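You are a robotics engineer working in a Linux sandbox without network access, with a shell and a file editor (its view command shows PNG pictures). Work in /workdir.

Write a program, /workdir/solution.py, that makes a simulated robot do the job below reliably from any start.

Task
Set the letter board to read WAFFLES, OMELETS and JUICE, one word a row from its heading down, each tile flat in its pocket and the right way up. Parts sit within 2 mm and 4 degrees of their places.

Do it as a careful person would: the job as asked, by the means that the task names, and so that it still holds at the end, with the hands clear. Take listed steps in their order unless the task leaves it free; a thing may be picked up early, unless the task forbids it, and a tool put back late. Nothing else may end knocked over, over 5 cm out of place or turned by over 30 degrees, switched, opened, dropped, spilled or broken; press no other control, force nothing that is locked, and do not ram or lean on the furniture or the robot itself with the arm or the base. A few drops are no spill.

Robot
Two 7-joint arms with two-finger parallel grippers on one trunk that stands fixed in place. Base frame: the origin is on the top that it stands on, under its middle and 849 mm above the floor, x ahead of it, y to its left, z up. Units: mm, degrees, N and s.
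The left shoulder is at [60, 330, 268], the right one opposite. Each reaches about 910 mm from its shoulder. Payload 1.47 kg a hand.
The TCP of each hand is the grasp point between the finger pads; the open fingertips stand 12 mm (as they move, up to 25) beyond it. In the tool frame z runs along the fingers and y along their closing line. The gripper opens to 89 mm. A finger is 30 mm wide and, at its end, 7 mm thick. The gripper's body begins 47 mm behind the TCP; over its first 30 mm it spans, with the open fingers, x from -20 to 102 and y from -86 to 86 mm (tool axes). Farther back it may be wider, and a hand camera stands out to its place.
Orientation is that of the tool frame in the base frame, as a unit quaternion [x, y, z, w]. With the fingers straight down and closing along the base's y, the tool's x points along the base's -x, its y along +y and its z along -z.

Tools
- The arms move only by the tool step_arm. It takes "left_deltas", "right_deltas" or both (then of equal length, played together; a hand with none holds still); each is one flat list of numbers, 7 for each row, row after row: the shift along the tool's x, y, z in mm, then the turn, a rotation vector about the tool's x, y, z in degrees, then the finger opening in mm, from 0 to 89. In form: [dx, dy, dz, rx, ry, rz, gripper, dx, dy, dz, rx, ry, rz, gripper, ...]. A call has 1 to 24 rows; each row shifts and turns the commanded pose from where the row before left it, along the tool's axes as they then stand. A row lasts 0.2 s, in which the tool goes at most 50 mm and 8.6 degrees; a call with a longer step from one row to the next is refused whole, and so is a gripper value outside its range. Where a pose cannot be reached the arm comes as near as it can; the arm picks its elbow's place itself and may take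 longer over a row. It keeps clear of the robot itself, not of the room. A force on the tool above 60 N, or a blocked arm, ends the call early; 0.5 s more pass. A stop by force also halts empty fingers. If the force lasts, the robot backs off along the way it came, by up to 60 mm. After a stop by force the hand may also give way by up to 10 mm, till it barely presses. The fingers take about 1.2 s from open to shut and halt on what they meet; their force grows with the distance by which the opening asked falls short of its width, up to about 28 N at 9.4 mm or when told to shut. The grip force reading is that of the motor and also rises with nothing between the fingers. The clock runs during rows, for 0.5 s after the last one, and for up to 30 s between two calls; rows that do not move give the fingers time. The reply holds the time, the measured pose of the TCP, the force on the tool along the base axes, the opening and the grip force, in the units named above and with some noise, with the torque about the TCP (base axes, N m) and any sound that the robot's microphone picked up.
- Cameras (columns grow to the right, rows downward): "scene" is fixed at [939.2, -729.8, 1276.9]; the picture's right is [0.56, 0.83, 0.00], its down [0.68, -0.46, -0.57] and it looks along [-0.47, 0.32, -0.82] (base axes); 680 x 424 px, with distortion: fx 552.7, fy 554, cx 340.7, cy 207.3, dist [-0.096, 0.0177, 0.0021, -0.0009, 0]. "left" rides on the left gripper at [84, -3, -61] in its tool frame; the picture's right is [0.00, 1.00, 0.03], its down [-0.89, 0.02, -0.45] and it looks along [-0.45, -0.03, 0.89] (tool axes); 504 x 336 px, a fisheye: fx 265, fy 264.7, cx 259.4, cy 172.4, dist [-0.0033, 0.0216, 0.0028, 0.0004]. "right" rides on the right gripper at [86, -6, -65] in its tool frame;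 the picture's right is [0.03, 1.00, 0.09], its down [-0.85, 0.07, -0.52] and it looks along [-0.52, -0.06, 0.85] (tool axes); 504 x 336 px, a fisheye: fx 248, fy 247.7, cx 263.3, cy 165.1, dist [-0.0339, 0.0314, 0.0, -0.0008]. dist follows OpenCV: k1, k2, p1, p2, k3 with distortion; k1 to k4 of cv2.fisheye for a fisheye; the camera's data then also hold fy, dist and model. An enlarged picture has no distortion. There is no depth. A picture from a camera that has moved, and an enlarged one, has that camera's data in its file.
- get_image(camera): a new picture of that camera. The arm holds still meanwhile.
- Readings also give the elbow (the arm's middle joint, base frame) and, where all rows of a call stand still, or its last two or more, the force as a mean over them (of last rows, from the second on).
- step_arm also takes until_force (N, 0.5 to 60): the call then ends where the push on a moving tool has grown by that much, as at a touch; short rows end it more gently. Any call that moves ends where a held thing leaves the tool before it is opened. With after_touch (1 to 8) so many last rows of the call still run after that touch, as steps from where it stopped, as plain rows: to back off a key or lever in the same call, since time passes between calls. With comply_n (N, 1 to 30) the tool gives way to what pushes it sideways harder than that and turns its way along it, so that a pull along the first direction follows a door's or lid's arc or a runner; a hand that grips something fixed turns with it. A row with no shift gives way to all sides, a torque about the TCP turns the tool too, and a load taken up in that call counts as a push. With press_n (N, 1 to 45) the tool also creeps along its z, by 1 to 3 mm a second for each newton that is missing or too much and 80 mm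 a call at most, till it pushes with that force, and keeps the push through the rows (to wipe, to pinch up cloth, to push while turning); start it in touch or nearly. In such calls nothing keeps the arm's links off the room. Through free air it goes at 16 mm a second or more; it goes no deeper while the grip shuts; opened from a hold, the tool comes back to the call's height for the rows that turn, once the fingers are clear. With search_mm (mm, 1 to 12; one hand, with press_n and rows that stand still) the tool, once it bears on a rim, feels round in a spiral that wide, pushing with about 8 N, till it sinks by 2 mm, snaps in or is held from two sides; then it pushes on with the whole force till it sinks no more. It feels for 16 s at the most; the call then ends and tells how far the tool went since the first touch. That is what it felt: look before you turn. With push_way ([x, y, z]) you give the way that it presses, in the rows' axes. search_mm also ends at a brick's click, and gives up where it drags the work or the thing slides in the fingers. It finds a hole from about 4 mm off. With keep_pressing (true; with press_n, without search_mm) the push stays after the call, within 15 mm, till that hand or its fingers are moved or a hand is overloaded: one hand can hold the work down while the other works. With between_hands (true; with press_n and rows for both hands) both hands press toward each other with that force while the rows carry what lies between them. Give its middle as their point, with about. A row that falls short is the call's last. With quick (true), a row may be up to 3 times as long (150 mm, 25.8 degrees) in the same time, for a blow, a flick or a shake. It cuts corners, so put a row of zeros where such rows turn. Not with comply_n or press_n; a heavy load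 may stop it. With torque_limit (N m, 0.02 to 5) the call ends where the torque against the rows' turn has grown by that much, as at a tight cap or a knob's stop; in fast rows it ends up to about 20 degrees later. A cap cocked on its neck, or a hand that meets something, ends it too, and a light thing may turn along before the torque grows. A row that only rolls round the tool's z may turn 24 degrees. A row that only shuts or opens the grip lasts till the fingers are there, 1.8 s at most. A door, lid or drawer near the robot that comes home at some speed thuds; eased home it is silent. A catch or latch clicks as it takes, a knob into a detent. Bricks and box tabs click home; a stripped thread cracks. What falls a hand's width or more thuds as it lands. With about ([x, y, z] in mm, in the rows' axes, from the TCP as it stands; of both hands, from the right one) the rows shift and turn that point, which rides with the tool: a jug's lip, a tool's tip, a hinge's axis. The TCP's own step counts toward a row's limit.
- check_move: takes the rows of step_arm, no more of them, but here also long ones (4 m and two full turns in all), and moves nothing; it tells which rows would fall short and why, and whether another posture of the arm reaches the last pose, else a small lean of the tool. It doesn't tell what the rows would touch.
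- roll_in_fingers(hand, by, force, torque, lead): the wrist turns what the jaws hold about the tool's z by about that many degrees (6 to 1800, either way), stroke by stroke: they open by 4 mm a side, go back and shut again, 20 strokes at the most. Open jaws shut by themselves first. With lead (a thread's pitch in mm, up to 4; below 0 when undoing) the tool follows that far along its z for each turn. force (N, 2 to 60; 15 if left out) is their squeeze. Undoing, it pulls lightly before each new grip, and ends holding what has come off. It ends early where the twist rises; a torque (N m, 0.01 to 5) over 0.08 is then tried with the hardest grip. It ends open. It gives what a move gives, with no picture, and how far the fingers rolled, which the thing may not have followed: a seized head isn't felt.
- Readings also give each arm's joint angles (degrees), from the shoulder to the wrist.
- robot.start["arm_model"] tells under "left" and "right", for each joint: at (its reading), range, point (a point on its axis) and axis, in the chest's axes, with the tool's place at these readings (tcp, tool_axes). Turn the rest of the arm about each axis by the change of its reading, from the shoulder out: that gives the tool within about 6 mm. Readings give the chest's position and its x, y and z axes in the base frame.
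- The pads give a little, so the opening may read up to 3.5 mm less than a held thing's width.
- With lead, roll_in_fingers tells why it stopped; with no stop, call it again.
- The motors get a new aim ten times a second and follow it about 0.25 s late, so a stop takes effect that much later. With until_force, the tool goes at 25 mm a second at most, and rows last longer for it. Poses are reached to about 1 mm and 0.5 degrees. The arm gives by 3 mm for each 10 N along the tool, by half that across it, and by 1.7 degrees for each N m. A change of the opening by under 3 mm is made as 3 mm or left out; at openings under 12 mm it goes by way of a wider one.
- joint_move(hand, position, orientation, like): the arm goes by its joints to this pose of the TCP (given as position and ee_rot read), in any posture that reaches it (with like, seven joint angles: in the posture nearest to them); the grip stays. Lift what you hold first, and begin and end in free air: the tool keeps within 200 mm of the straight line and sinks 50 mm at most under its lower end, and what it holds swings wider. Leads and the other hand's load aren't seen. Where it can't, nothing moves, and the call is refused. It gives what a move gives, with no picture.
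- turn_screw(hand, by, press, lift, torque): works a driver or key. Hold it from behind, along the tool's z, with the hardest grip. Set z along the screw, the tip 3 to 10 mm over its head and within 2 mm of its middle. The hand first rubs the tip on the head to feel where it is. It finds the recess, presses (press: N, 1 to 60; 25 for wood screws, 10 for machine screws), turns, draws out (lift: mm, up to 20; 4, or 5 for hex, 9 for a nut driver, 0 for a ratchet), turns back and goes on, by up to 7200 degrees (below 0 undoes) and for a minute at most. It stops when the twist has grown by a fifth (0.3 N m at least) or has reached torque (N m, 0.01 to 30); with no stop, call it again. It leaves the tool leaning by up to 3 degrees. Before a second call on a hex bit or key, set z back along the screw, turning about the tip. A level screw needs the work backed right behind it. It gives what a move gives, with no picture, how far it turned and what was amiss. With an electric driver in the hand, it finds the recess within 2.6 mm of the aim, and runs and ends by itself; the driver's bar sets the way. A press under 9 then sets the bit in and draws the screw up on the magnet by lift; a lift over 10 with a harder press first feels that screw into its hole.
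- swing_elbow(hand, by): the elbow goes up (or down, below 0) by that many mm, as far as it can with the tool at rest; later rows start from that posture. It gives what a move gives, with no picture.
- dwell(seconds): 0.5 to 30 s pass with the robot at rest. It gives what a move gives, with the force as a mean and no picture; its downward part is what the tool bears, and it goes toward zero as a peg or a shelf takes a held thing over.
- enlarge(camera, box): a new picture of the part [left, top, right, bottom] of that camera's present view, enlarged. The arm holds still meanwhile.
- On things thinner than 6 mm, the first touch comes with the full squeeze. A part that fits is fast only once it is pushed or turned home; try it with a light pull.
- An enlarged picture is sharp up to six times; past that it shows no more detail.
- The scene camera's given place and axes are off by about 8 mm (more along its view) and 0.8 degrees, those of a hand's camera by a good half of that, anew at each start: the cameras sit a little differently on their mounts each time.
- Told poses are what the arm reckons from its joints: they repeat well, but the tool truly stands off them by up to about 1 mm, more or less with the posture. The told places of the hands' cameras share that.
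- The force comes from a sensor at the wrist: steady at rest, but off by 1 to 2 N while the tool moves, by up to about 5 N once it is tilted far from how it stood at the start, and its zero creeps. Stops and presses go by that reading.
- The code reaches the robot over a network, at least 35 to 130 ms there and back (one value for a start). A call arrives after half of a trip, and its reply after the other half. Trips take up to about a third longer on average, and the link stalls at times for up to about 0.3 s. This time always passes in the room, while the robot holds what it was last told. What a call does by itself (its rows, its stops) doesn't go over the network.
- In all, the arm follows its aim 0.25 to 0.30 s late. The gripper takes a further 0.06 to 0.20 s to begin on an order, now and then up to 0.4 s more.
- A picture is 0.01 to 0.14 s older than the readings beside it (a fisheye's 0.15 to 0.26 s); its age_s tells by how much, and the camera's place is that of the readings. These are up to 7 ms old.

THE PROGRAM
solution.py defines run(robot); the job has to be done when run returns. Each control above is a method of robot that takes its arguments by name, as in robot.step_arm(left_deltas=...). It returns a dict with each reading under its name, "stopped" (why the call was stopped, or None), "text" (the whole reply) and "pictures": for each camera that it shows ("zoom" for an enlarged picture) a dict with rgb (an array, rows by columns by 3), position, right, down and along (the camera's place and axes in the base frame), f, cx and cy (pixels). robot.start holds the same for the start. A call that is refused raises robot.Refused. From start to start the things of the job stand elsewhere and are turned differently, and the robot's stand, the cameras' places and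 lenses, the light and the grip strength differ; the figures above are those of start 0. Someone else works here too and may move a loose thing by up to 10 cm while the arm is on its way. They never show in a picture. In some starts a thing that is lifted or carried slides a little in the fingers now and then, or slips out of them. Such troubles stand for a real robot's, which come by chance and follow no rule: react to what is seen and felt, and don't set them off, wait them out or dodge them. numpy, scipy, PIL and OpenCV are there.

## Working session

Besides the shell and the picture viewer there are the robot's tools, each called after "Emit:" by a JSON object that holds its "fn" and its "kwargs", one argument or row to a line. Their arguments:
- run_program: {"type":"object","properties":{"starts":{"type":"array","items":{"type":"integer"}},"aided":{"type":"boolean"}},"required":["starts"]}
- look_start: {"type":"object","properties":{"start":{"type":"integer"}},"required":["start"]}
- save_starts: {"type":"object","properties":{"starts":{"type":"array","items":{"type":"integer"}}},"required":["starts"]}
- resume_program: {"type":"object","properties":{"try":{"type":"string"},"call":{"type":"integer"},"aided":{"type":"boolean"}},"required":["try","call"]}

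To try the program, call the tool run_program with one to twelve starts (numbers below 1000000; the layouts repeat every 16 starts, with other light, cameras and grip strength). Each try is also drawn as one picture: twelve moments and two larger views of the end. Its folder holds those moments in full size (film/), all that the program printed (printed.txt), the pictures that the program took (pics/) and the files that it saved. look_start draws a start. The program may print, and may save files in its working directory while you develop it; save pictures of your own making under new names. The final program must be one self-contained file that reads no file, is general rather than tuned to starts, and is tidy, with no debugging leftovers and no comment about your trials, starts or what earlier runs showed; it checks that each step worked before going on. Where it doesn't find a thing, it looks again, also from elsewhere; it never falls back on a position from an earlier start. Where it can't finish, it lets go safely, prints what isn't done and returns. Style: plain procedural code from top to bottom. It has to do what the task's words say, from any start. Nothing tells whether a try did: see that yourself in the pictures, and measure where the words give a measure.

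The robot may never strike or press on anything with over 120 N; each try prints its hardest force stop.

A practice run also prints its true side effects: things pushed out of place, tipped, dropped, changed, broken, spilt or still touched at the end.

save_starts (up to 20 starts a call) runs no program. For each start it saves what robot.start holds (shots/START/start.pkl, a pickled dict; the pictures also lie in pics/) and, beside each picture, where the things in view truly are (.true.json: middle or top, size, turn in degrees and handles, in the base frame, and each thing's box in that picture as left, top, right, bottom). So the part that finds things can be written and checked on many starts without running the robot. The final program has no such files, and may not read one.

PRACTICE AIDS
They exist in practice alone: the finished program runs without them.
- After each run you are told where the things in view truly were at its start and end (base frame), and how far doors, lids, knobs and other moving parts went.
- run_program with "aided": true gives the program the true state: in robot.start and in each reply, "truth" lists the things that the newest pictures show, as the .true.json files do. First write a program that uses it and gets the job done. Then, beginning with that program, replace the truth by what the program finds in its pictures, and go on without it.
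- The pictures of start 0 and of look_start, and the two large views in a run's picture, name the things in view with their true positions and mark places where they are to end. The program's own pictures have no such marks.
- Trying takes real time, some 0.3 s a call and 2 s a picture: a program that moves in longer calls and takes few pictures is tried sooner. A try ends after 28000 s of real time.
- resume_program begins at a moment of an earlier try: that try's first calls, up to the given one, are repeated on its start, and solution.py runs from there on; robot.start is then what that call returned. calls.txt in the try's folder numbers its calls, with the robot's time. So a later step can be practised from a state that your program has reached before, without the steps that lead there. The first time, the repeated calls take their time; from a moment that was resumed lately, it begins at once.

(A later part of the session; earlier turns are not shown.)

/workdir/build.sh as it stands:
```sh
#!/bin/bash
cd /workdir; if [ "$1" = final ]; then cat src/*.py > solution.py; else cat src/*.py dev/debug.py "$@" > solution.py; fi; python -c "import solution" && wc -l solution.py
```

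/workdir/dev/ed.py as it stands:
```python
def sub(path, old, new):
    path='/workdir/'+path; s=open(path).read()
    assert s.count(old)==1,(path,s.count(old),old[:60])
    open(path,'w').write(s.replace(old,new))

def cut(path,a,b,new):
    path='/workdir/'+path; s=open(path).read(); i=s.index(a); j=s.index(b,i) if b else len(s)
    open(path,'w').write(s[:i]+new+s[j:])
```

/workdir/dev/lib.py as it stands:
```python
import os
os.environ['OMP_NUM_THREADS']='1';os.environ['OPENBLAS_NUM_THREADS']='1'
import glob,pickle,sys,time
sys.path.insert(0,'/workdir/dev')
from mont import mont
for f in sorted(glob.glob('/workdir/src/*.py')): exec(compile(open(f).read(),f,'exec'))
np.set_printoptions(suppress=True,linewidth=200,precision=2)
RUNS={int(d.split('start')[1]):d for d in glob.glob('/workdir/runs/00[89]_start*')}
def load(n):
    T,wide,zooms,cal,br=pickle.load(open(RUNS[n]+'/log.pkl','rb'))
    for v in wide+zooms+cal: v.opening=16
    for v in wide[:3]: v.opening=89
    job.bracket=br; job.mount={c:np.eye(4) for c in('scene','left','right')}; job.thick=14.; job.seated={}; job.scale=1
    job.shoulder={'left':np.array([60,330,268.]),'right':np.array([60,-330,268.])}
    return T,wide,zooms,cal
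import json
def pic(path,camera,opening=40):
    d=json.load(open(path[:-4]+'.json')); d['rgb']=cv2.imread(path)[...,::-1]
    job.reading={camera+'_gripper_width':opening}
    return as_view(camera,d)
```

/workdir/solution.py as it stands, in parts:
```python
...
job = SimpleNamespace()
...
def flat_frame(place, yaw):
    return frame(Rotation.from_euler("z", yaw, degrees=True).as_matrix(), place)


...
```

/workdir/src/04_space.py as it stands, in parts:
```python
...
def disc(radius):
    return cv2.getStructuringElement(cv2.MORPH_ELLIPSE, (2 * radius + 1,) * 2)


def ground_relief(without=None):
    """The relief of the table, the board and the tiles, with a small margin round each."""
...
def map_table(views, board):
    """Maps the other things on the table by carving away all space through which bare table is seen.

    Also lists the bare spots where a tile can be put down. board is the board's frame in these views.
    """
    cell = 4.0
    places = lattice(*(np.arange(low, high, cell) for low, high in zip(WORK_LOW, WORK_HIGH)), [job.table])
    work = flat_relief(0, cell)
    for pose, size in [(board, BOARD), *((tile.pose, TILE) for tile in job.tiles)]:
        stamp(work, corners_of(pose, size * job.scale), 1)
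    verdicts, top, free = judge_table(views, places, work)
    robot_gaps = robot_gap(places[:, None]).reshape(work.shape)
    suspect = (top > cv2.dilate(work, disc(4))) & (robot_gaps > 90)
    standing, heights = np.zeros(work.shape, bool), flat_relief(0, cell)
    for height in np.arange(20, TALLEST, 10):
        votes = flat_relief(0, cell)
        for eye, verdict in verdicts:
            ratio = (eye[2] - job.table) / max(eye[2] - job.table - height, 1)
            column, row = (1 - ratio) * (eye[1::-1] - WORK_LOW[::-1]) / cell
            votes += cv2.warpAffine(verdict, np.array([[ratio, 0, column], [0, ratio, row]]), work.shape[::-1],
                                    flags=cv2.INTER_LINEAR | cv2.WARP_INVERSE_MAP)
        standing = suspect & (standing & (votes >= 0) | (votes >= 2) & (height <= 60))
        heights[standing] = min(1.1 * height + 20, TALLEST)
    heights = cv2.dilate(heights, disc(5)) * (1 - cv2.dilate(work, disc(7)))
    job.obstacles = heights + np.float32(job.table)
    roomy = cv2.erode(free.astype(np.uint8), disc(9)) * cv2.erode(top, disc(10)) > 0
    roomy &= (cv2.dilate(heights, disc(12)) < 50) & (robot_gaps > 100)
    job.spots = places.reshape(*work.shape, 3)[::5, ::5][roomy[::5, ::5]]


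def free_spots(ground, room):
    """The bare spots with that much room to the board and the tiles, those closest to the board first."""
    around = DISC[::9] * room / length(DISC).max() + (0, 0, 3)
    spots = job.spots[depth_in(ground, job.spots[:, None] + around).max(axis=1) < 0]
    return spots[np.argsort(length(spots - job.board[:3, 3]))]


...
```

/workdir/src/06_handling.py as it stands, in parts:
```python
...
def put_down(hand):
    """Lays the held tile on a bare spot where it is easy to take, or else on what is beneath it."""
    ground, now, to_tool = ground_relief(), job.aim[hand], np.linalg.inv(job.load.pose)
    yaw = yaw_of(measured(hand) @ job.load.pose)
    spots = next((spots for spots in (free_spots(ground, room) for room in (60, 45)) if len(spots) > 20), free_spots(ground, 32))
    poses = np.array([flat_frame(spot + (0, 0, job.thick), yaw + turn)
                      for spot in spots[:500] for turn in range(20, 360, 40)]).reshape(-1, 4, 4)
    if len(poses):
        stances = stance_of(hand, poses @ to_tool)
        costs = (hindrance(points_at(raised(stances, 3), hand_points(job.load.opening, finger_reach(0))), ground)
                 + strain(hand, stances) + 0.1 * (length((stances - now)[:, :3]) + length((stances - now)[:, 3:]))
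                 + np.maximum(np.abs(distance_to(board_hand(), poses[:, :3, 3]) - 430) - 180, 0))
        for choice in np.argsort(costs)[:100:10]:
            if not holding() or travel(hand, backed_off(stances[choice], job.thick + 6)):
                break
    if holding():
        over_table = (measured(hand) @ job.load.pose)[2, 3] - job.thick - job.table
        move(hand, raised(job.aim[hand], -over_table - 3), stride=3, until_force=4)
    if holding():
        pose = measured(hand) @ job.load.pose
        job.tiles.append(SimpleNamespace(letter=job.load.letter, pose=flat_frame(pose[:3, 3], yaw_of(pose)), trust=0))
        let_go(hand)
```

```bash
cd /workdir/dev; python - <<'E'
from ed import *
sub('src/04_space.py','''    roomy = cv2.erode(free.astype(np.uint8), disc(9)) & cv2.erode(top, disc(10))
    roomy &= (cv2.dilate(heights, disc(12)) < 50) & (robot_gaps > 100)
    job.spots = places.reshape(*work.shape, 3)[::5, ::5][roomy[::5, ::5] > 0]
''','''    roomy = cv2.erode(free.astype(np.uint8), disc(9)) * cv2.erode(top, disc(10)) > 0
    roomy &= (cv2.dilate(heights, disc(12)) < 50) & (robot_gaps > 100)
    job.spots = places.reshape(*work.shape, 3)[::5, ::5][roomy[::5, ::5]]
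''')
sub('src/06_handling.py','''    poses = np.array([flat_frame(spot + (0, 0, job.thick), yaw + turn)
                      for spot in free_spots(ground)[:500] for turn in range(20, 360, 40)]).reshape(-1, 4, 4)
''','''    spots = next((spots for spots in (free_spots(ground, room) for room in (60, 45)) if len(spots) > 20), free_spots(ground, 32))
    poses = np.array([flat_frame(spot + (0, 0, job.thick), yaw + turn)
                      for spot in spots[:500] for turn in range(20, 360, 40)]).reshape(-1, 4, 4)
''')
E
cd ..; ./build.sh dev/exp_blank.py; grep -n "roomy" solution.py
cat > dev/t26.py <<'E'
from lib import *
for run in sys.argv[1:]:
    L=pickle.load(open(f'/workdir/runs/{run}/log.pkl','rb'))
    W=[l for l in L if l[0]=='wide'][0]; S=[l for l in L if l[0]=='survey']
    if not S: print(run,'no survey'); continue
    vars(job).update(S[0][1]); job.seated=set(); job.load=None
    map_table(W[1],W[2]); g=ground_relief()
    print(run,len(job.spots),[len(free_spots(g,r)) for r in (60,45,32)])
E
cd dev; python t26.py $(ls ../runs | grep -E '^01[78]_')
```

```text
1566 solution.py
773:    roomy = cv2.erode(free.astype(np.uint8), disc(9)) * cv2.erode(top, disc(10)) > 0
774:    roomy &= (cv2.dilate(heights, disc(12)) < 50) & (robot_gaps > 100)
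775:    job.spots = places.reshape(*work.shape, 3)[::5, ::5][roomy[::5, ::5]]
017_start0 978 [282, 349, 430]
017_start1 768 [169, 221, 274]
017_start2 1055 [396, 479, 561]
017_start4 786 [272, 327, 372]
018_start10 957 [394, 457, 533]
018_start11 1267 [572, 655, 741]
018_start12 983 [250, 336, 436]
018_start13 1022 [454, 515, 589]
018_start14 949 [304, 371, 474]
018_start15 no survey
018_start3 1533 [683, 784, 924]
018_start5 746 [164, 235, 314]
018_start6 1356 [580, 698, 820]
018_start7 1055 [319, 409, 530]
018_start8 1197 [390, 489, 600]
018_start9 585 [75, 131, 191]
```

Emit:
{"fn": "run_program", "kwargs": {
  "starts": [15,10,5,4,13,9],
  "aided": true
}}

```text
start 15: the program ran to its end; ended at 915 s after 1245 calls; force stops 0; side effects: none; picture: runs/021_start15/film.png
truly, at the start (base frame, mm): letter board middle [334.0, -6.0, 4.0], turned 91.0 degrees; letter tile middle [197.0, -243.0, 2.0], turned -85.0 degrees; letter tile middle [512.0, 238.0, 2.0], turned 66.0 degrees; letter tile middle [458.0, -328.0, 2.0], turned 22.0 degrees; letter tile middle [329.0, 352.0, 2.0], turned -144.0 degrees; letter tile middle [364.0, -405.0, 2.0], turned 175.0 degrees; letter tile middle [273.0, -240.0, 2.0], turned 162.0 degrees; letter tile middle [400.0, -287.0, 2.0], turned 166.0 degrees; letter tile middle [570.0, -423.0, 2.0], turned 115.0 degrees; letter tile middle [595.0, 148.0, 2.0], turned -7.0 degrees; letter tile middle [368.0, 227.0, 2.0], turned -134.0 degrees; letter tile middle [131.0, -215.0, 2.0], turned 76.0 degrees; letter tile middle [411.0, 316.0, 2.0], turned -112.0 degrees; letter tile middle [255.0, -347.0, 2.0], turned -1.0 degrees; letter tile middle [345.0, -251.0, 2.0], turned 178.0 degrees; letter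 tile middle [68.0, 166.0, 2.0], turned 138.0 degrees
truly, at the end (base frame, mm):

start 10: the program ran to its end; ended at 754 s after 641 calls; force stops 0; side effects: menu tile9 was dropped, not set down; picture: runs/021_start10/film.png
truly, at the start (base frame, mm): letter board middle [315.0, 397.0, 5.0], turned -78.0 degrees; letter tile middle [213.0, 662.0, 4.0], turned -170.0 degrees; letter tile middle [123.0, 444.0, 4.0], turned -150.0 degrees; letter tile middle [548.0, 242.0, 4.0], turned -58.0 degrees; letter tile middle [111.0, 564.0, 4.0], turned -26.0 degrees; letter tile middle [344.0, 160.0, 4.0], turned 90.0 degrees; letter tile middle [286.0, 601.0, 4.0], turned -55.0 degrees; letter tile middle [48.0, 591.0, 4.0], turned -54.0 degrees; letter tile middle [108.0, 244.0, 4.0], turned -155.0 degrees; letter tile middle [366.0, 599.0, 4.0], turned 0.0 degrees; letter tile middle [114.0, 682.0, 4.0], turned -152.0 degrees; letter tile middle [504.0, 318.0, 4.0], turned -44.0 degrees; letter tile middle [417.0, 196.0, 4.0], turned -70.0 degrees; letter tile middle [231.0, 109.0, 4.0], turned -75.0 degrees; letter tile middle [173.0, 596.0, 4.0], turned -58.0 degrees; letter tile middle [289.0, 665.0, 4.0], turned 166.0 degrees
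truly, at the end (base frame, mm):

start 5: the program ran to its end; ended at 875 s after 695 calls; force stops 0; side effects: none; picture: runs/021_start5/film.png
truly, at the start (base frame, mm): letter board middle [278.0, -21.0, 1.0], turned 83.0 degrees; letter tile middle [346.0, -290.0, 0.0], turned -29.0 degrees; letter tile middle [654.0, -275.0, 0.0], turned -70.0 degrees; letter tile middle [234.0, -265.0, 0.0], turned -13.0 degrees; letter tile middle [213.0, -335.0, 0.0], turned -119.0 degrees; letter tile middle [292.0, 358.0, 0.0], turned -50.0 degrees; letter tile middle [478.0, 273.0, 0.0], turned -51.0 degrees; letter tile middle [408.0, -344.0, 0.0], turned -43.0 degrees; letter tile middle [286.0, 196.0, 0.0], turned 153.0 degrees; letter tile middle [381.0, -235.0, 0.0], turned 105.0 degrees; letter tile middle [312.0, -228.0, 0.0], turned 108.0 degrees; letter tile middle [157.0, -260.0, 0.0], turned 172.0 degrees; letter tile middle [451.0, -148.0, 0.0], turned -14.0 degrees; letter tile middle [321.0, 268.0, 0.0], turned -153.0 degrees; letter tile middle [444.0, 442.0, 0.0], turned -146.0 degrees; letter tile middle [185.0, 331.0, 0.0], turned 63.0 degrees
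truly, at the end (base frame, mm):

start 4: the program ran to its end; ended at 816 s after 750 calls; force stops 0; side effects: none; picture: runs/021_start4/film.png
truly, at the start (base frame, mm): letter board middle [382.0, 47.0, 8.0], turned 92.0 degrees; letter tile middle [620.0, 255.0, 6.0], turned -173.0 degrees; letter tile middle [123.0, -244.0, 6.0], turned 109.0 degrees; letter tile middle [617.0, 543.0, 6.0], turned 154.0 degrees; letter tile middle [403.0, -348.0, 6.0], turned -162.0 degrees; letter tile middle [307.0, -286.0, 6.0], turned 139.0 degrees; letter tile middle [503.0, 278.0, 6.0], turned -176.0 degrees; letter tile middle [417.0, -264.0, 6.0], turned 167.0 degrees; letter tile middle [358.0, -200.0, 6.0], turned 80.0 degrees; letter tile middle [591.0, -253.0, 6.0], turned -63.0 degrees; letter tile middle [515.0, 365.0, 6.0], turned -115.0 degrees; letter tile middle [372.0, 458.0, 6.0], turned 173.0 degrees; letter tile middle [208.0, 269.0, 6.0], turned -54.0 degrees; letter tile middle [94.0, 192.0, 6.0], turned 112.0 degrees; letter tile middle [203.0, -152.0, 6.0], turned 159.0 degrees; letter tile middle [420.0, -196.0, 6.0], turned -179.0 degrees
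truly, at the end (base frame, mm): letter board middle [382.0, 47.0, 8.0], turned 92.0 degrees; letter tile middle [563.0, 68.0, 6.0], turned -153.0 degrees; letter tile middle [123.0, -244.0, 6.0], turned 109.0 degrees; letter tile middle [317.0, -109.0, 24.0], turned 139.0 degrees; letter tile middle [649.0, -78.0, 6.0], turned 178.0 degrees; letter tile middle [490.0, -98.0, 24.0], turned 113.0 degrees; letter tile middle [503.0, 278.0, 6.0], turned -176.0 degrees; letter tile middle [582.0, -130.0, 6.0], turned -164.0 degrees; letter tile middle [405.0, -104.0, 18.0], turned 92.0 degrees; letter tile middle [632.0, -183.0, 6.0], turned 25.0 degrees; letter tile middle [329.0, 146.0, 18.0], turned 92.0 degrees; letter tile middle [372.0, 458.0, 6.0], turned 173.0 degrees; letter tile middle [208.0, 269.0, 6.0], turned -54.0 degrees; letter tile middle [94.0, 192.0, 6.0], turned 112.0 degrees; letter tile middle [139.0, -198.0, 6.0], turned 101.0 degrees; letter tile middle [472.0, -52.0, 18.0], turned 92.0 degrees

start 13: the program ran to its end; ended at 923 s after 761 calls; force stops 0; side effects: menu tile2 was dropped, not set down; picture: runs/021_start13/film.png
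truly, at the start (base frame, mm): letter board middle [337.0, -31.0, 4.0], turned -94.0 degrees; letter tile middle [311.0, 273.0, 3.0], turned 99.0 degrees; letter tile middle [237.0, 302.0, 3.0], turned 22.0 degrees; letter tile middle [520.0, 186.0, 3.0], turned -147.0 degrees; letter tile middle [213.0, -278.0, 3.0], turned -64.0 degrees; letter tile middle [266.0, -361.0, 3.0], turned 82.0 degrees; letter tile middle [344.0, -302.0, 3.0], turned -3.0 degrees; letter tile middle [322.0, -229.0, 3.0], turned 84.0 degrees; letter tile middle [176.0, 161.0, 3.0], turned -28.0 degrees; letter tile middle [523.0, -304.0, 3.0], turned -66.0 degrees; letter tile middle [485.0, 353.0, 3.0], turned 165.0 degrees; letter tile middle [389.0, 225.0, 3.0], turned -176.0 degrees; letter tile middle [442.0, 255.0, 3.0], turned 53.0 degrees; letter tile middle [394.0, -228.0, 3.0], turned -98.0 degrees; letter tile middle [109.0, -425.0, 3.0], turned -39.0 degrees; letter tile middle [339.0, 215.0, 3.0], turned 165.0 degrees
truly, at the end (base frame, mm):

start 9: the program ran to its end; ended at 896 s after 1055 calls; force stops 0; side effects: menu tile5 was dropped, not set down; picture: runs/021_start9/film.png
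truly, at the start (base frame, mm): letter board middle [328.0, -18.0, 6.0], turned 91.0 degrees; letter tile middle [318.0, 188.0, 5.0], turned -160.0 degrees; letter tile middle [552.0, -180.0, 5.0], turned -149.0 degrees; letter tile middle [218.0, 193.0, 5.0], turned 114.0 degrees; letter tile middle [203.0, -226.0, 5.0], turned 166.0 degrees; letter tile middle [261.0, 360.0, 5.0], turned 101.0 degrees; letter tile middle [540.0, -316.0, 5.0], turned -168.0 degrees; letter tile middle [359.0, 240.0, 5.0], turned 179.0 degrees; letter tile middle [283.0, -292.0, 5.0], turned 0.0 degrees; letter tile middle [578.0, 376.0, 5.0], turned 116.0 degrees; letter tile middle [394.0, -311.0, 5.0], turned -89.0 degrees; letter tile middle [100.0, -233.0, 5.0], turned -120.0 degrees; letter tile middle [518.0, 234.0, 5.0], turned -18.0 degrees; letter tile middle [557.0, -255.0, 5.0], turned 105.0 degrees; letter tile middle [571.0, 140.0, 5.0], turned 102.0 degrees; letter tile middle [279.0, -360.0, 5.0], turned 158.0 degrees
truly, at the end (base frame, mm): letter board middle [328.0, -18.0, 6.0], turned 91.0 degrees; letter tile middle [498.0, -211.0, 5.0], turned -136.0 degrees; letter tile middle [552.0, -180.0, 5.0], turned -149.0 degrees; letter tile middle [287.0, -60.0, 15.0], turned 91.0 degrees; letter tile middle [365.0, -140.0, 19.0], turned 84.0 degrees; letter tile middle [261.0, 360.0, 5.0], turned 101.0 degrees; letter tile middle [404.0, -261.0, 5.0], turned 22.0 degrees; letter tile middle [281.0, -138.0, 19.0], turned 112.0 degrees; letter tile middle [311.0, 253.0, 5.0], turned -170.0 degrees; letter tile middle [578.0, 376.0, 5.0], turned 116.0 degrees; letter tile middle [286.0, 66.0, 15.0], turned 91.0 degrees; letter tile middle [100.0, -233.0, 5.0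], turned -120.0 degrees; letter tile middle [518.0, 234.0, 5.0], turned -18.0 degrees; letter tile middle [343.0, 66.0, 15.0], turned 91.0 degrees; letter tile middle [571.0, 140.0, 5.0], turned 102.0 degrees; letter tile middle [401.0, -101.0, 15.0], turned 90.0 degrees
```

```bash
cd /workdir; cat dev/sum.sh dev/cnt.py; python dev/cnt.py 021; for d in runs/021_*; do echo == $d; grep -E "FAIL|DROP|CRASH|survey|STOP|LOST|BAD|NOT " $d/printed.txt | cut -c1-170 | head -24; done
```

```text
#!/bin/bash
for d in runs/$1_start*; do echo "== $d"; grep -E 'STOP|FAIL|SEEK|LOST|NOT |TOUCH|BAD|RIM|PUT DOWN|DROPPED|CRASH|Error|survey|end [0-9]|Not fin|lifted|File' $d/printed.txt | cut -c1-${2:-200} | head -${3:-25}; done
import sys,glob,re,collections
for d in sorted(glob.glob(f'/workdir/runs/{sys.argv[1]}_start*'),key=lambda d:int(d.split('start')[1])):
    s=open(d+'/printed.txt').read()
    c=collections.Counter(re.findall(r'MOVE STOP|TRAVEL FAIL|CALIBRATION FAIL|SEEK BOARD|SEEK TILES|BOARD LOST|POCKET LOST|APPROACH FAIL|TILE NOT THERE|PICK TOUCH|PICK FAIL|HELD BAD|RIM|NOT SEATED|INSPECT FAIL|PUT DOWN|DROPPED|CRASH| elbow|lifted',s))
    e=re.findall(r'\[(\d+)s/\d+\] end (\d+)',s)
    print(d.split('/')[-1],e[0] if e else '', 'OK' if 'board reads' in s else '*** '+''.join(re.findall('Not fin.*',s)),', '.join(f'{k.strip().lower()} {v}' for k,v in c.items()))
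021_start4 ('816', '7') ***  travel fail 24, elbow 7, move stop 3, put down 1
021_start5 ('875', '7') ***  elbow 4, rim 3, lifted 1, travel fail 12, move stop 7
021_start9 ('896', '7') ***  elbow 8, rim 6, move stop 7, travel fail 69, put down 2, tile not there 1, pick fail 1
021_start10 ('754', '7') ***  rim 1, elbow 8, lifted 2, travel fail 5, move stop 2, put down 1
021_start13 ('923', '5') ***  elbow 6, rim 10, put down 1, tile not there 1, pick fail 1, move stop 11, travel fail 9
021_start15 ('915', '7') ***  elbow 6, rim 1, move stop 3, travel fail 103, put down 4
== runs/021_start10
[137s/201] survey 19 missing  thick 12.42 table -1.87 spots 947 ['left']
[495s/581] TRAVEL FAIL left [380.   180.    71.39 -42.57  86.33   0.  ] [289.33 664.82 149.97  55.58  -0.03   0.01]
[512s/603] MOVE STOP left the arm fell short goal [380.   160.   133.46 -19.44  83.38   0.  ] now [381.8  159.3   82.7  -20.03  83.24   0.7 ] [-1.4, 18.6, 35.4, 176.9, -1
[518s/610] TRAVEL FAIL left [387.76 559.43 410.    35.     0.     0.  ] [380.2  160.1  169.9  -27.77   0.08   0.14]
[550s/640] MOVE STOP left the arm fell short goal [315.47 542.25  89.15  22.57  87.96   0.  ] now [292.8  599.4  102.7   23.36  87.68  -0.83] [-4.0, -96.0, -150.0, 165.8,
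[550s/640] TRAVEL FAIL left [315.47 542.25  89.15  22.57  87.96   0.  ] [292.8  599.4  102.7   23.36  87.68  -0.83]
[574s/666] TRAVEL FAIL left [387.76 559.43 410.    35.     0.     0.  ] [398.4  377.2  170.6    8.15  -0.     0.  ]
[660s/754] TRAVEL FAIL left [387.76 559.43 410.    35.     0.     0.  ] [421.2  303.5  170.5   -4.13   0.01  -0.23]
== runs/021_start13
[183s/253] survey 20 missing  thick 12.34 table -3.37 spots 1019 ['left', 'right']
[333s/422] TILE NOT THERE T [ 392.94 -227.73    9.63   -0.     -0.    -97.87]
[333s/422] PICK FAIL T 50.0
[536s/627] MOVE STOP right stopped in row 16 (right hand): the arm was blocked (hand on something outside); the commanded pose is now the measured one goal [540.   100.  
[536s/627] TRAVEL FAIL right [540.   100.    62.74  20.24  81.57   0.  ] [541.7  105.7   80.7   19.7   80.48   2.06]
[631s/721] MOVE STOP left the arm fell short goal [140.   -80.    62.69 -77.55  76.61   0.  ] now [168.1  -63.7   66.6  -77.04  76.29  -0.99] [92.1, 13.3, -18.6, 168.4, 1
[631s/721] TRAVEL FAIL left [140.   -80.    62.69 -77.55  76.61   0.  ] [168.1  -63.7   66.6  -77.04  76.29  -0.99]
[634s/725] MOVE STOP left the arm fell short goal [168.1  -63.7  150.   -74.65   0.     0.  ] now [ 171.1  -120.1   100.2   -76.24   45.68   -0.86] [78.6, 4.3, -2.1, 139.
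[634s/725] TRAVEL FAIL left [168.1  -63.7  150.   -74.65   0.     0.  ] [ 171.1  -120.1   100.2   -76.24   45.68   -0.86]
[693s/782] TRAVEL FAIL left [387.66 559.53 410.    35.     0.     0.  ] [ 290.42 -167.04  170.05  -65.16    0.02   -0.02]
[694s/783] MOVE STOP left the arm fell short goal [ 290.42 -167.04  350.    -65.16    0.      0.  ] now [ 290.7  -165.8   207.8   -65.      0.19    0.12] [72.8, 64.5, -45
[728s/814] MOVE STOP left stopped in row 24 (left hand): the arm was blocked (forearm on something outside); the commanded pose is now the measured one goal [400.94 -30.6
[728s/814] TRAVEL FAIL left [400.94 -30.66  86.07 -70.52  85.06   0.  ] [398.7  -20.2   89.7  -64.72  82.48  -3.85]
[738s/826] MOVE STOP left stopped in row 16 (left hand): the arm was blocked (forearm on something outside); the commanded pose is now the measured one goal [357.14 -42.7
[738s/826] TRAVEL FAIL left [357.14 -42.73  92.79 -71.95  87.33   0.  ] [357.7  -41.1   96.8  -69.59  84.8   -1.21]
[750s/841] MOVE STOP left the arm fell short goal [ 384.24 -138.09  106.01  -43.7    87.23   -0.11] now [ 384.1  -138.4   106.    -37.88   87.05   -5.99] [78.7, 57.1, -15
[751s/842] MOVE STOP left the arm fell short goal [ 384.18 -138.32  165.72  -43.82   87.12    0.  ] now [ 383.8  -138.7   165.3   -52.89   87.17    9.04] [80.0, 45.5, -16
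[786s/875] MOVE STOP left the arm fell short goal [364.04  90.38 135.9  -41.68  79.54   0.  ] now [363.7   90.4  130.7  -42.72  79.33   1.04] [-36.2, 83.0, 54.6, 171.2, -
[786s/877] TRAVEL FAIL left [364.04  90.38 170.   -38.25   0.     0.  ] [363.7   90.4  130.7  -42.72  79.33   1.04]
[788s/882] TRAVEL FAIL left [387.66 559.53 410.    35.     0.     0.  ] [363.8   90.2  130.3  -42.68  79.51   0.92]
[789s/882] MOVE STOP left the arm fell short goal [363.8   90.2  350.   -42.68   0.     0.  ] now [364.1   90.4  133.   -40.59  78.7   -1.12] [-32.8, 77.2, 54.2, 171.2, -
[822s/914] MOVE STOP left stopped in row 24 (left hand): the arm was blocked (forearm on something outside); the commanded pose is now the measured one goal [319.19 -98. 
[822s/914] TRAVEL FAIL left [319.19 -98.   103.84 -64.23  90.7    0.  ] [316.7  -85.1  108.7  -62.57  86.     0.95]
== runs/021_start15
[190s/251] survey 19 missing  thick 13.48 table -4.27 spots 599 ['left', 'right']
[477s/542] MOVE STOP left the arm fell short goal [500.32 319.95  65.52  -5.38  82.33   0.28] now [501.3  319.8   64.9   -2.6   82.38  -2.6 ] [66.9, 99.5, -50.7, 151.3, 3
[485s/550] TRAVEL FAIL left [387.66 559.23 410.    35.     0.     0.  ] [500.3  319.7  170.4   -1.37  -0.12   0.11]
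[536s/613] TRAVEL FAIL right [ 387.66 -559.63  410.    -35.      0.      0.  ] [119.9  100.2  170.2   82.3    0.42  -0.22]
[548s/613] MOVE STOP right the arm fell short goal [119.9 100.2 350.   82.3   0.    0. ] now [119.9  100.2  170.2   82.3    0.42  -0.22] [169.1, -26.2, -81.3, 128.9, -31.
[625s/685] TRAVEL FAIL right [ 70.   164.71 150.    88.84   0.     0.  ] [ 70.   164.71  46.33 137.99  14.97  -0.08]
[625s/691] TRAVEL FAIL right [ 70.   164.71 150.    88.84   0.     0.  ] [ 70.   164.71  46.33 137.99  14.97  -0.08]
[625s/695] TRAVEL FAIL right [ 70.   164.71 150.    88.84   0.     0.  ] [ 70.   164.71  46.33 137.99  14.97  -0.08]
[625s/698] TRAVEL FAIL right [ 70.   164.71 150.    88.84   0.     0.  ] [ 70.   164.71  46.33 137.99  14.97  -0.08]
[625s/701] TRAVEL FAIL right [ 70.   164.71 150.    88.84   0.     0.  ] [ 70.   164.71  46.33 137.99  14.97  -0.08]
[650s/723] TRAVEL FAIL right [ 60.99 160.79 150.    89.88   0.     0.  ] [ 60.99 160.79  43.97 157.81   0.     0.  ]
[650s/727] TRAVEL FAIL right [ 60.99 160.79 150.    89.88   0.     0.  ] [ 60.99 160.79  43.97 157.81   0.     0.  ]
[650s/730] TRAVEL FAIL right [ 60.99 160.79 150.    89.88   0.     0.  ] [ 60.99 160.79  43.97 157.81   0.     0.  ]
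[650s/734] TRAVEL FAIL right [ 60.99 160.79 150.    89.88   0.     0.  ] [ 60.99 160.79  43.97 157.81   0.     0.  ]
[650s/738] TRAVEL FAIL right [ 60.99 160.79 150.    89.88   0.     0.  ] [ 60.99 160.79  43.97 157.81   0.     0.  ]
[650s/741] TRAVEL FAIL right [ 60.99 160.79 150.    89.88   0.     0.  ] [ 60.99 160.79  43.97 157.81   0.     0.  ]
[650s/744] TRAVEL FAIL right [ 60.99 160.79 150.    89.88   0.     0.  ] [ 60.99 160.79  43.97 157.81   0.     0.  ]
[650s/748] TRAVEL FAIL right [ 60.99 160.79 150.    89.88   0.     0.  ] [ 60.99 160.79  43.97 157.81   0.     0.  ]
[650s/751] TRAVEL FAIL right [ 60.99 160.79 150.    89.88   0.     0.  ] [ 60.99 160.79  43.97 157.81   0.     0.  ]
[650s/754] TRAVEL FAIL right [ 60.99 160.79 150.    89.88   0.     0.  ] [ 60.99 160.79  43.97 157.81   0.     0.  ]
[650s/757] TRAVEL FAIL right [ 60.99 160.79 150.    89.88   0.     0.  ] [ 60.99 160.79  43.97 157.81   0.     0.  ]
[650s/761] TRAVEL FAIL right [ 60.99 160.79 150.    89.88   0.     0.  ] [ 60.99 160.79  43.97 157.81   0.     0.  ]
[650s/764] TRAVEL FAIL right [ 60.99 160.79 150.    89.88   0.     0.  ] [ 60.99 160.79  43.97 157.81   0.     0.  ]
[650s/767] TRAVEL FAIL right [ 60.99 160.79 150.    89.88   0.     0.  ] [ 60.99 160.79  43.97 157.81   0.     0.  ]
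== runs/021_start4
[174s/244] survey 19 missing  thick 15.22 table -0.97 spots 784 ['right', 'left']
[410s/499] TRAVEL FAIL left [ 100.   -160.    170.    -85.32    0.      0.  ] [  99.9  -159.88  150.35  -94.53   72.62    0.03]
[456s/539] MOVE STOP right the arm fell short goal [160.   100.   150.12  66.43  90.11   0.  ] now [159.2  100.2  150.9  -42.7   89.67 109.23] [57.0, 6.0, 30.4, 167.2, -1
[456s/539] TRAVEL FAIL right [160.   100.    70.78  66.43  90.11   0.  ] [159.2  100.2  150.9  -42.7   89.67 109.23]
[456s/541] TRAVEL FAIL right [159.2 100.2 150.   77.    0.    0. ] [159.2  100.2  150.9  -42.7   89.67 109.23]
[456s/544] TRAVEL FAIL right [159.2 100.2 150.   77.    0.    0. ] [159.2  100.2  150.9  -42.7   89.67 109.23]
[456s/546] TRAVEL FAIL right [159.2 100.2 150.   77.    0.    0. ] [159.2  100.2  150.9  -42.7   89.67 109.23]
[456s/548] TRAVEL FAIL right [159.2 100.2 150.   77.    0.    0. ] [159.2  100.2  150.9  -42.7   89.67 109.23]
[456s/550] TRAVEL FAIL right [159.2 100.2 150.   77.    0.    0. ] [159.2  100.2  150.9  -42.7   89.67 109.23]
[456s/552] TRAVEL FAIL right [159.2 100.2 150.   77.    0.    0. ] [159.2  100.2  150.9  -42.7   89.67 109.23]
[456s/555] TRAVEL FAIL right [159.2 100.2 150.   77.    0.    0. ] [159.2  100.2  150.9  -42.7   89.67 109.23]
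[456s/557] TRAVEL FAIL right [159.2 100.2 150.   77.    0.    0. ] [159.2  100.2  150.9  -42.7   89.67 109.23]
[456s/559] TRAVEL FAIL right [159.2 100.2 150.   77.    0.    0. ] [159.2  100.2  150.9  -42.7   89.67 109.23]
[456s/562] TRAVEL FAIL right [159.2 100.2 150.   77.    0.    0. ] [159.2  100.2  150.9  -42.7   89.67 109.23]
[456s/564] TRAVEL FAIL right [159.2 100.2 150.   77.    0.    0. ] [159.2  100.2  150.9  -42.7   89.67 109.23]
[456s/566] TRAVEL FAIL right [159.2 100.2 150.   77.    0.    0. ] [159.2  100.2  150.9  -42.7   89.67 109.23]
[456s/568] TRAVEL FAIL right [159.2 100.2 150.   77.    0.    0. ] [159.2  100.2  150.9  -42.7   89.67 109.23]
[456s/571] TRAVEL FAIL right [159.2 100.2 150.   77.    0.    0. ] [159.2  100.2  150.9  -42.7   89.67 109.23]
[456s/573] TRAVEL FAIL right [159.2 100.2 150.   77.    0.    0. ] [159.2  100.2  150.9  -42.7   89.67 109.23]
[456s/575] TRAVEL FAIL right [159.2 100.2 150.   77.    0.    0. ] [159.2  100.2  150.9  -42.7   89.67 109.23]
[456s/578] TRAVEL FAIL right [159.2 100.2 150.   77.    0.    0. ] [159.2  100.2  150.9  -42.7   89.67 109.23]
[456s/580] TRAVEL FAIL right [159.2 100.2 150.   77.    0.    0. ] [159.2  100.2  150.9  -42.7   89.67 109.23]
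[456s/583] TRAVEL FAIL right [160.   100.    47.93 -62.7    0.     0.  ] [159.2  100.2  150.9  -42.7   89.67 109.23]
[456s/585] TRAVEL FAIL right [160.    60.    47.93 -62.7    0.     0.  ] [159.2  100.2  150.9  -42.7   89.67 109.23]
== runs/021_start5
[183s/262] survey 19 missing  thick 12.77 table -5.67 spots 761 ['left', 'right']
[468s/570] TRAVEL FAIL left [  80.   -160.     70.05  -76.79   73.58    0.  ] [320.36 267.89 149.9  -13.46   0.05   0.04]
[524s/624] MOVE STOP right stopped in row 20 (right hand): the arm was blocked (hand on something outside); the commanded pose is now the measured one goal [ 400.   -260.
[524s/624] TRAVEL FAIL right [ 400.   -260.     60.07   28.24   81.14    0.  ] [ 411.9  -267.5    76.4    36.74   81.82   -8.76]
[541s/645] TRAVEL FAIL right [120.   120.   170.    82.42   0.     0.  ] [120.02 119.9  148.89  80.02  65.26  -0.13]
[551s/652] MOVE STOP right the arm fell short goal [ 387.76 -559.43  410.    -35.      0.      0.  ] now [ 291.1  -222.6   408.6   -15.45   10.79   -0.16] [-62.4, -43.2, 
[551s/652] TRAVEL FAIL right [ 387.76 -559.43  410.    -35.      0.      0.  ] [ 291.1  -222.6   408.6   -15.45   10.79   -0.16]
[595s/697] TRAVEL FAIL left [387.76 559.43 410.    35.     0.     0.  ] [459.88 -40.23 170.07 -42.66  -0.04   0.02]
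[597s/698] MOVE STOP left the arm fell short goal [459.88 -40.23 350.   -42.66   0.     0.  ] now [458.7  -40.4  216.4  -42.56   0.17   0.19] [50.0, 63.1, -40.8, 26.3, -1
[676s/772] MOVE STOP right the arm fell short goal [278.18 -64.43 158.02  66.86  72.24   0.  ] now [277.8  -64.   129.    66.48  72.17   0.7 ] [-96.1, 92.6, 50.3, 168.2, 
[751s/840] MOVE STOP left stopped in row 6 (left hand): the held thing left the tool; the commanded pose is now the measured one goal [ 233.37 -265.13  150.    -73.77    
[751s/840] TRAVEL FAIL left [ 233.37 -265.13  150.    -73.77    0.      0.  ] [ 285.8  -265.    110.8   -50.93    0.1    -0.21]
[760s/848] MOVE STOP left stopped in row 16 (left hand): the arm was blocked; the commanded pose is now the measured one goal [ 221.87 -127.46   86.88  -69.44   90.5     
[760s/848] TRAVEL FAIL left [ 221.87 -127.46   86.88  -69.44   90.5     0.  ] [ 226.   -126.     95.3   -72.61   85.38    3.14]
[816s/900] TRAVEL FAIL left [ 460.   -140.    190.    -63.99    0.      0.  ] [341.72  89.6  170.15 -40.49   0.03   0.01]
[816s/901] TRAVEL FAIL left [ 460.   -140.    120.   -117.97    0.      0.  ] [341.72  89.6  170.15 -40.49   0.03   0.01]
[822s/909] TRAVEL FAIL left [460.   -40.   350.     8.97   0.     0.  ] [ 119.97  119.9   119.95 -111.62    0.01   -0.04]
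[828s/916] TRAVEL FAIL left [320.   220.   120.    86.48   0.     0.  ] [ 460.    -40.    119.83 -151.71   -0.06   -0.01]
[828s/919] TRAVEL FAIL left [387.76 559.43 410.    35.     0.     0.  ] [ 460.    -40.    119.83 -151.71   -0.06   -0.01]
[831s/920] MOVE STOP left the arm fell short goal [ 460.    -40.    350.   -151.71    0.      0.  ] now [ 459.1   -39.5   217.   -151.76   -0.22    0.06] [-130.2, -63.0, 
== runs/021_start9
[187s/260] survey 19 missing  thick 12.6 table -1.07 spots 582 ['left', 'right']
[508s/601] MOVE STOP right the arm fell short goal [ 460.   -240.     91.42   37.24   91.94    0.  ] now [ 459.8  -239.6    91.9   218.62   88.1   178.66] [21.8, 31.1, -3
[508s/601] TRAVEL FAIL right [ 460.   -240.     91.42   37.24   91.94    0.  ] [ 459.8  -239.6    91.9   218.62   88.1   178.66]
[508s/604] TRAVEL FAIL right [ 459.8  -239.6   150.     12.76    0.      0.  ] [ 459.8  -239.6    91.9   218.62   88.1   178.66]
[508s/607] TRAVEL FAIL right [ 459.8  -239.6   150.     12.76    0.      0.  ] [ 459.8  -239.6    91.9   218.62   88.1   178.66]
[508s/611] TRAVEL FAIL right [ 459.8  -239.6   150.     12.76    0.      0.  ] [ 459.8  -239.6    91.9   218.62   88.1   178.66]
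[508s/614] TRAVEL FAIL right [ 459.8  -239.6   150.     12.76    0.      0.  ] [ 459.8  -239.6    91.9   218.62   88.1   178.66]
[508s/617] TRAVEL FAIL right [ 459.8  -239.6   150.     12.76    0.      0.  ] [ 459.8  -239.6    91.9   218.62   88.1   178.66]
[508s/620] TRAVEL FAIL right [ 459.8  -239.6   150.     12.76    0.      0.  ] [ 459.8  -239.6    91.9   218.62   88.1   178.66]
[508s/623] TRAVEL FAIL right [ 459.8  -239.6   150.     12.76    0.      0.  ] [ 459.8  -239.6    91.9   218.62   88.1   178.66]
[508s/626] TRAVEL FAIL right [ 459.8  -239.6   150.     12.76    0.      0.  ] [ 459.8  -239.6    91.9   218.62   88.1   178.66]
[508s/630] TRAVEL FAIL right [ 459.8  -239.6   150.     12.76    0.      0.  ] [ 459.8  -239.6    91.9   218.62   88.1   178.66]
[508s/633] TRAVEL FAIL right [ 459.8  -239.6   150.     12.76    0.      0.  ] [ 459.8  -239.6    91.9   218.62   88.1   178.66]
[508s/636] TRAVEL FAIL right [ 459.8  -239.6   150.     12.76    0.      0.  ] [ 459.8  -239.6    91.9   218.62   88.1   178.66]
[508s/639] TRAVEL FAIL right [ 459.8  -239.6   150.     12.76    0.      0.  ] [ 459.8  -239.6    91.9   218.62   88.1   178.66]
[508s/642] TRAVEL FAIL right [ 459.8  -239.6   150.     12.76    0.      0.  ] [ 459.8  -239.6    91.9   218.62   88.1   178.66]
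[508s/645] TRAVEL FAIL right [ 459.8  -239.6   150.     12.76    0.      0.  ] [ 459.8  -239.6    91.9   218.62   88.1   178.66]
[508s/648] TRAVEL FAIL right [ 459.8  -239.6   150.     12.76    0.      0.  ] [ 459.8  -239.6    91.9   218.62   88.1   178.66]
[508s/651] TRAVEL FAIL right [ 459.8  -239.6   150.     12.76    0.      0.  ] [ 459.8  -239.6    91.9   218.62   88.1   178.66]
[508s/654] TRAVEL FAIL right [ 459.8  -239.6   150.     12.76    0.      0.  ] [ 459.8  -239.6    91.9   218.62   88.1   178.66]
[508s/657] TRAVEL FAIL right [ 459.8  -239.6   150.     12.76    0.      0.  ] [ 459.8  -239.6    91.9   218.62   88.1   178.66]
[508s/660] TRAVEL FAIL right [ 459.8  -239.6   150.     12.76    0.      0.  ] [ 459.8  -239.6    91.9   218.62   88.1   178.66]
[508s/664] TRAVEL FAIL right [ 459.8  -239.6   150.     12.76    0.      0.  ] [ 459.8  -239.6    91.9   218.62   88.1   178.66]
[508s/667] TRAVEL FAIL right [ 459.8  -239.6   150.     12.76    0.      0.  ] [ 459.8  -239.6    91.9   218.62   88.1   178.66]
```

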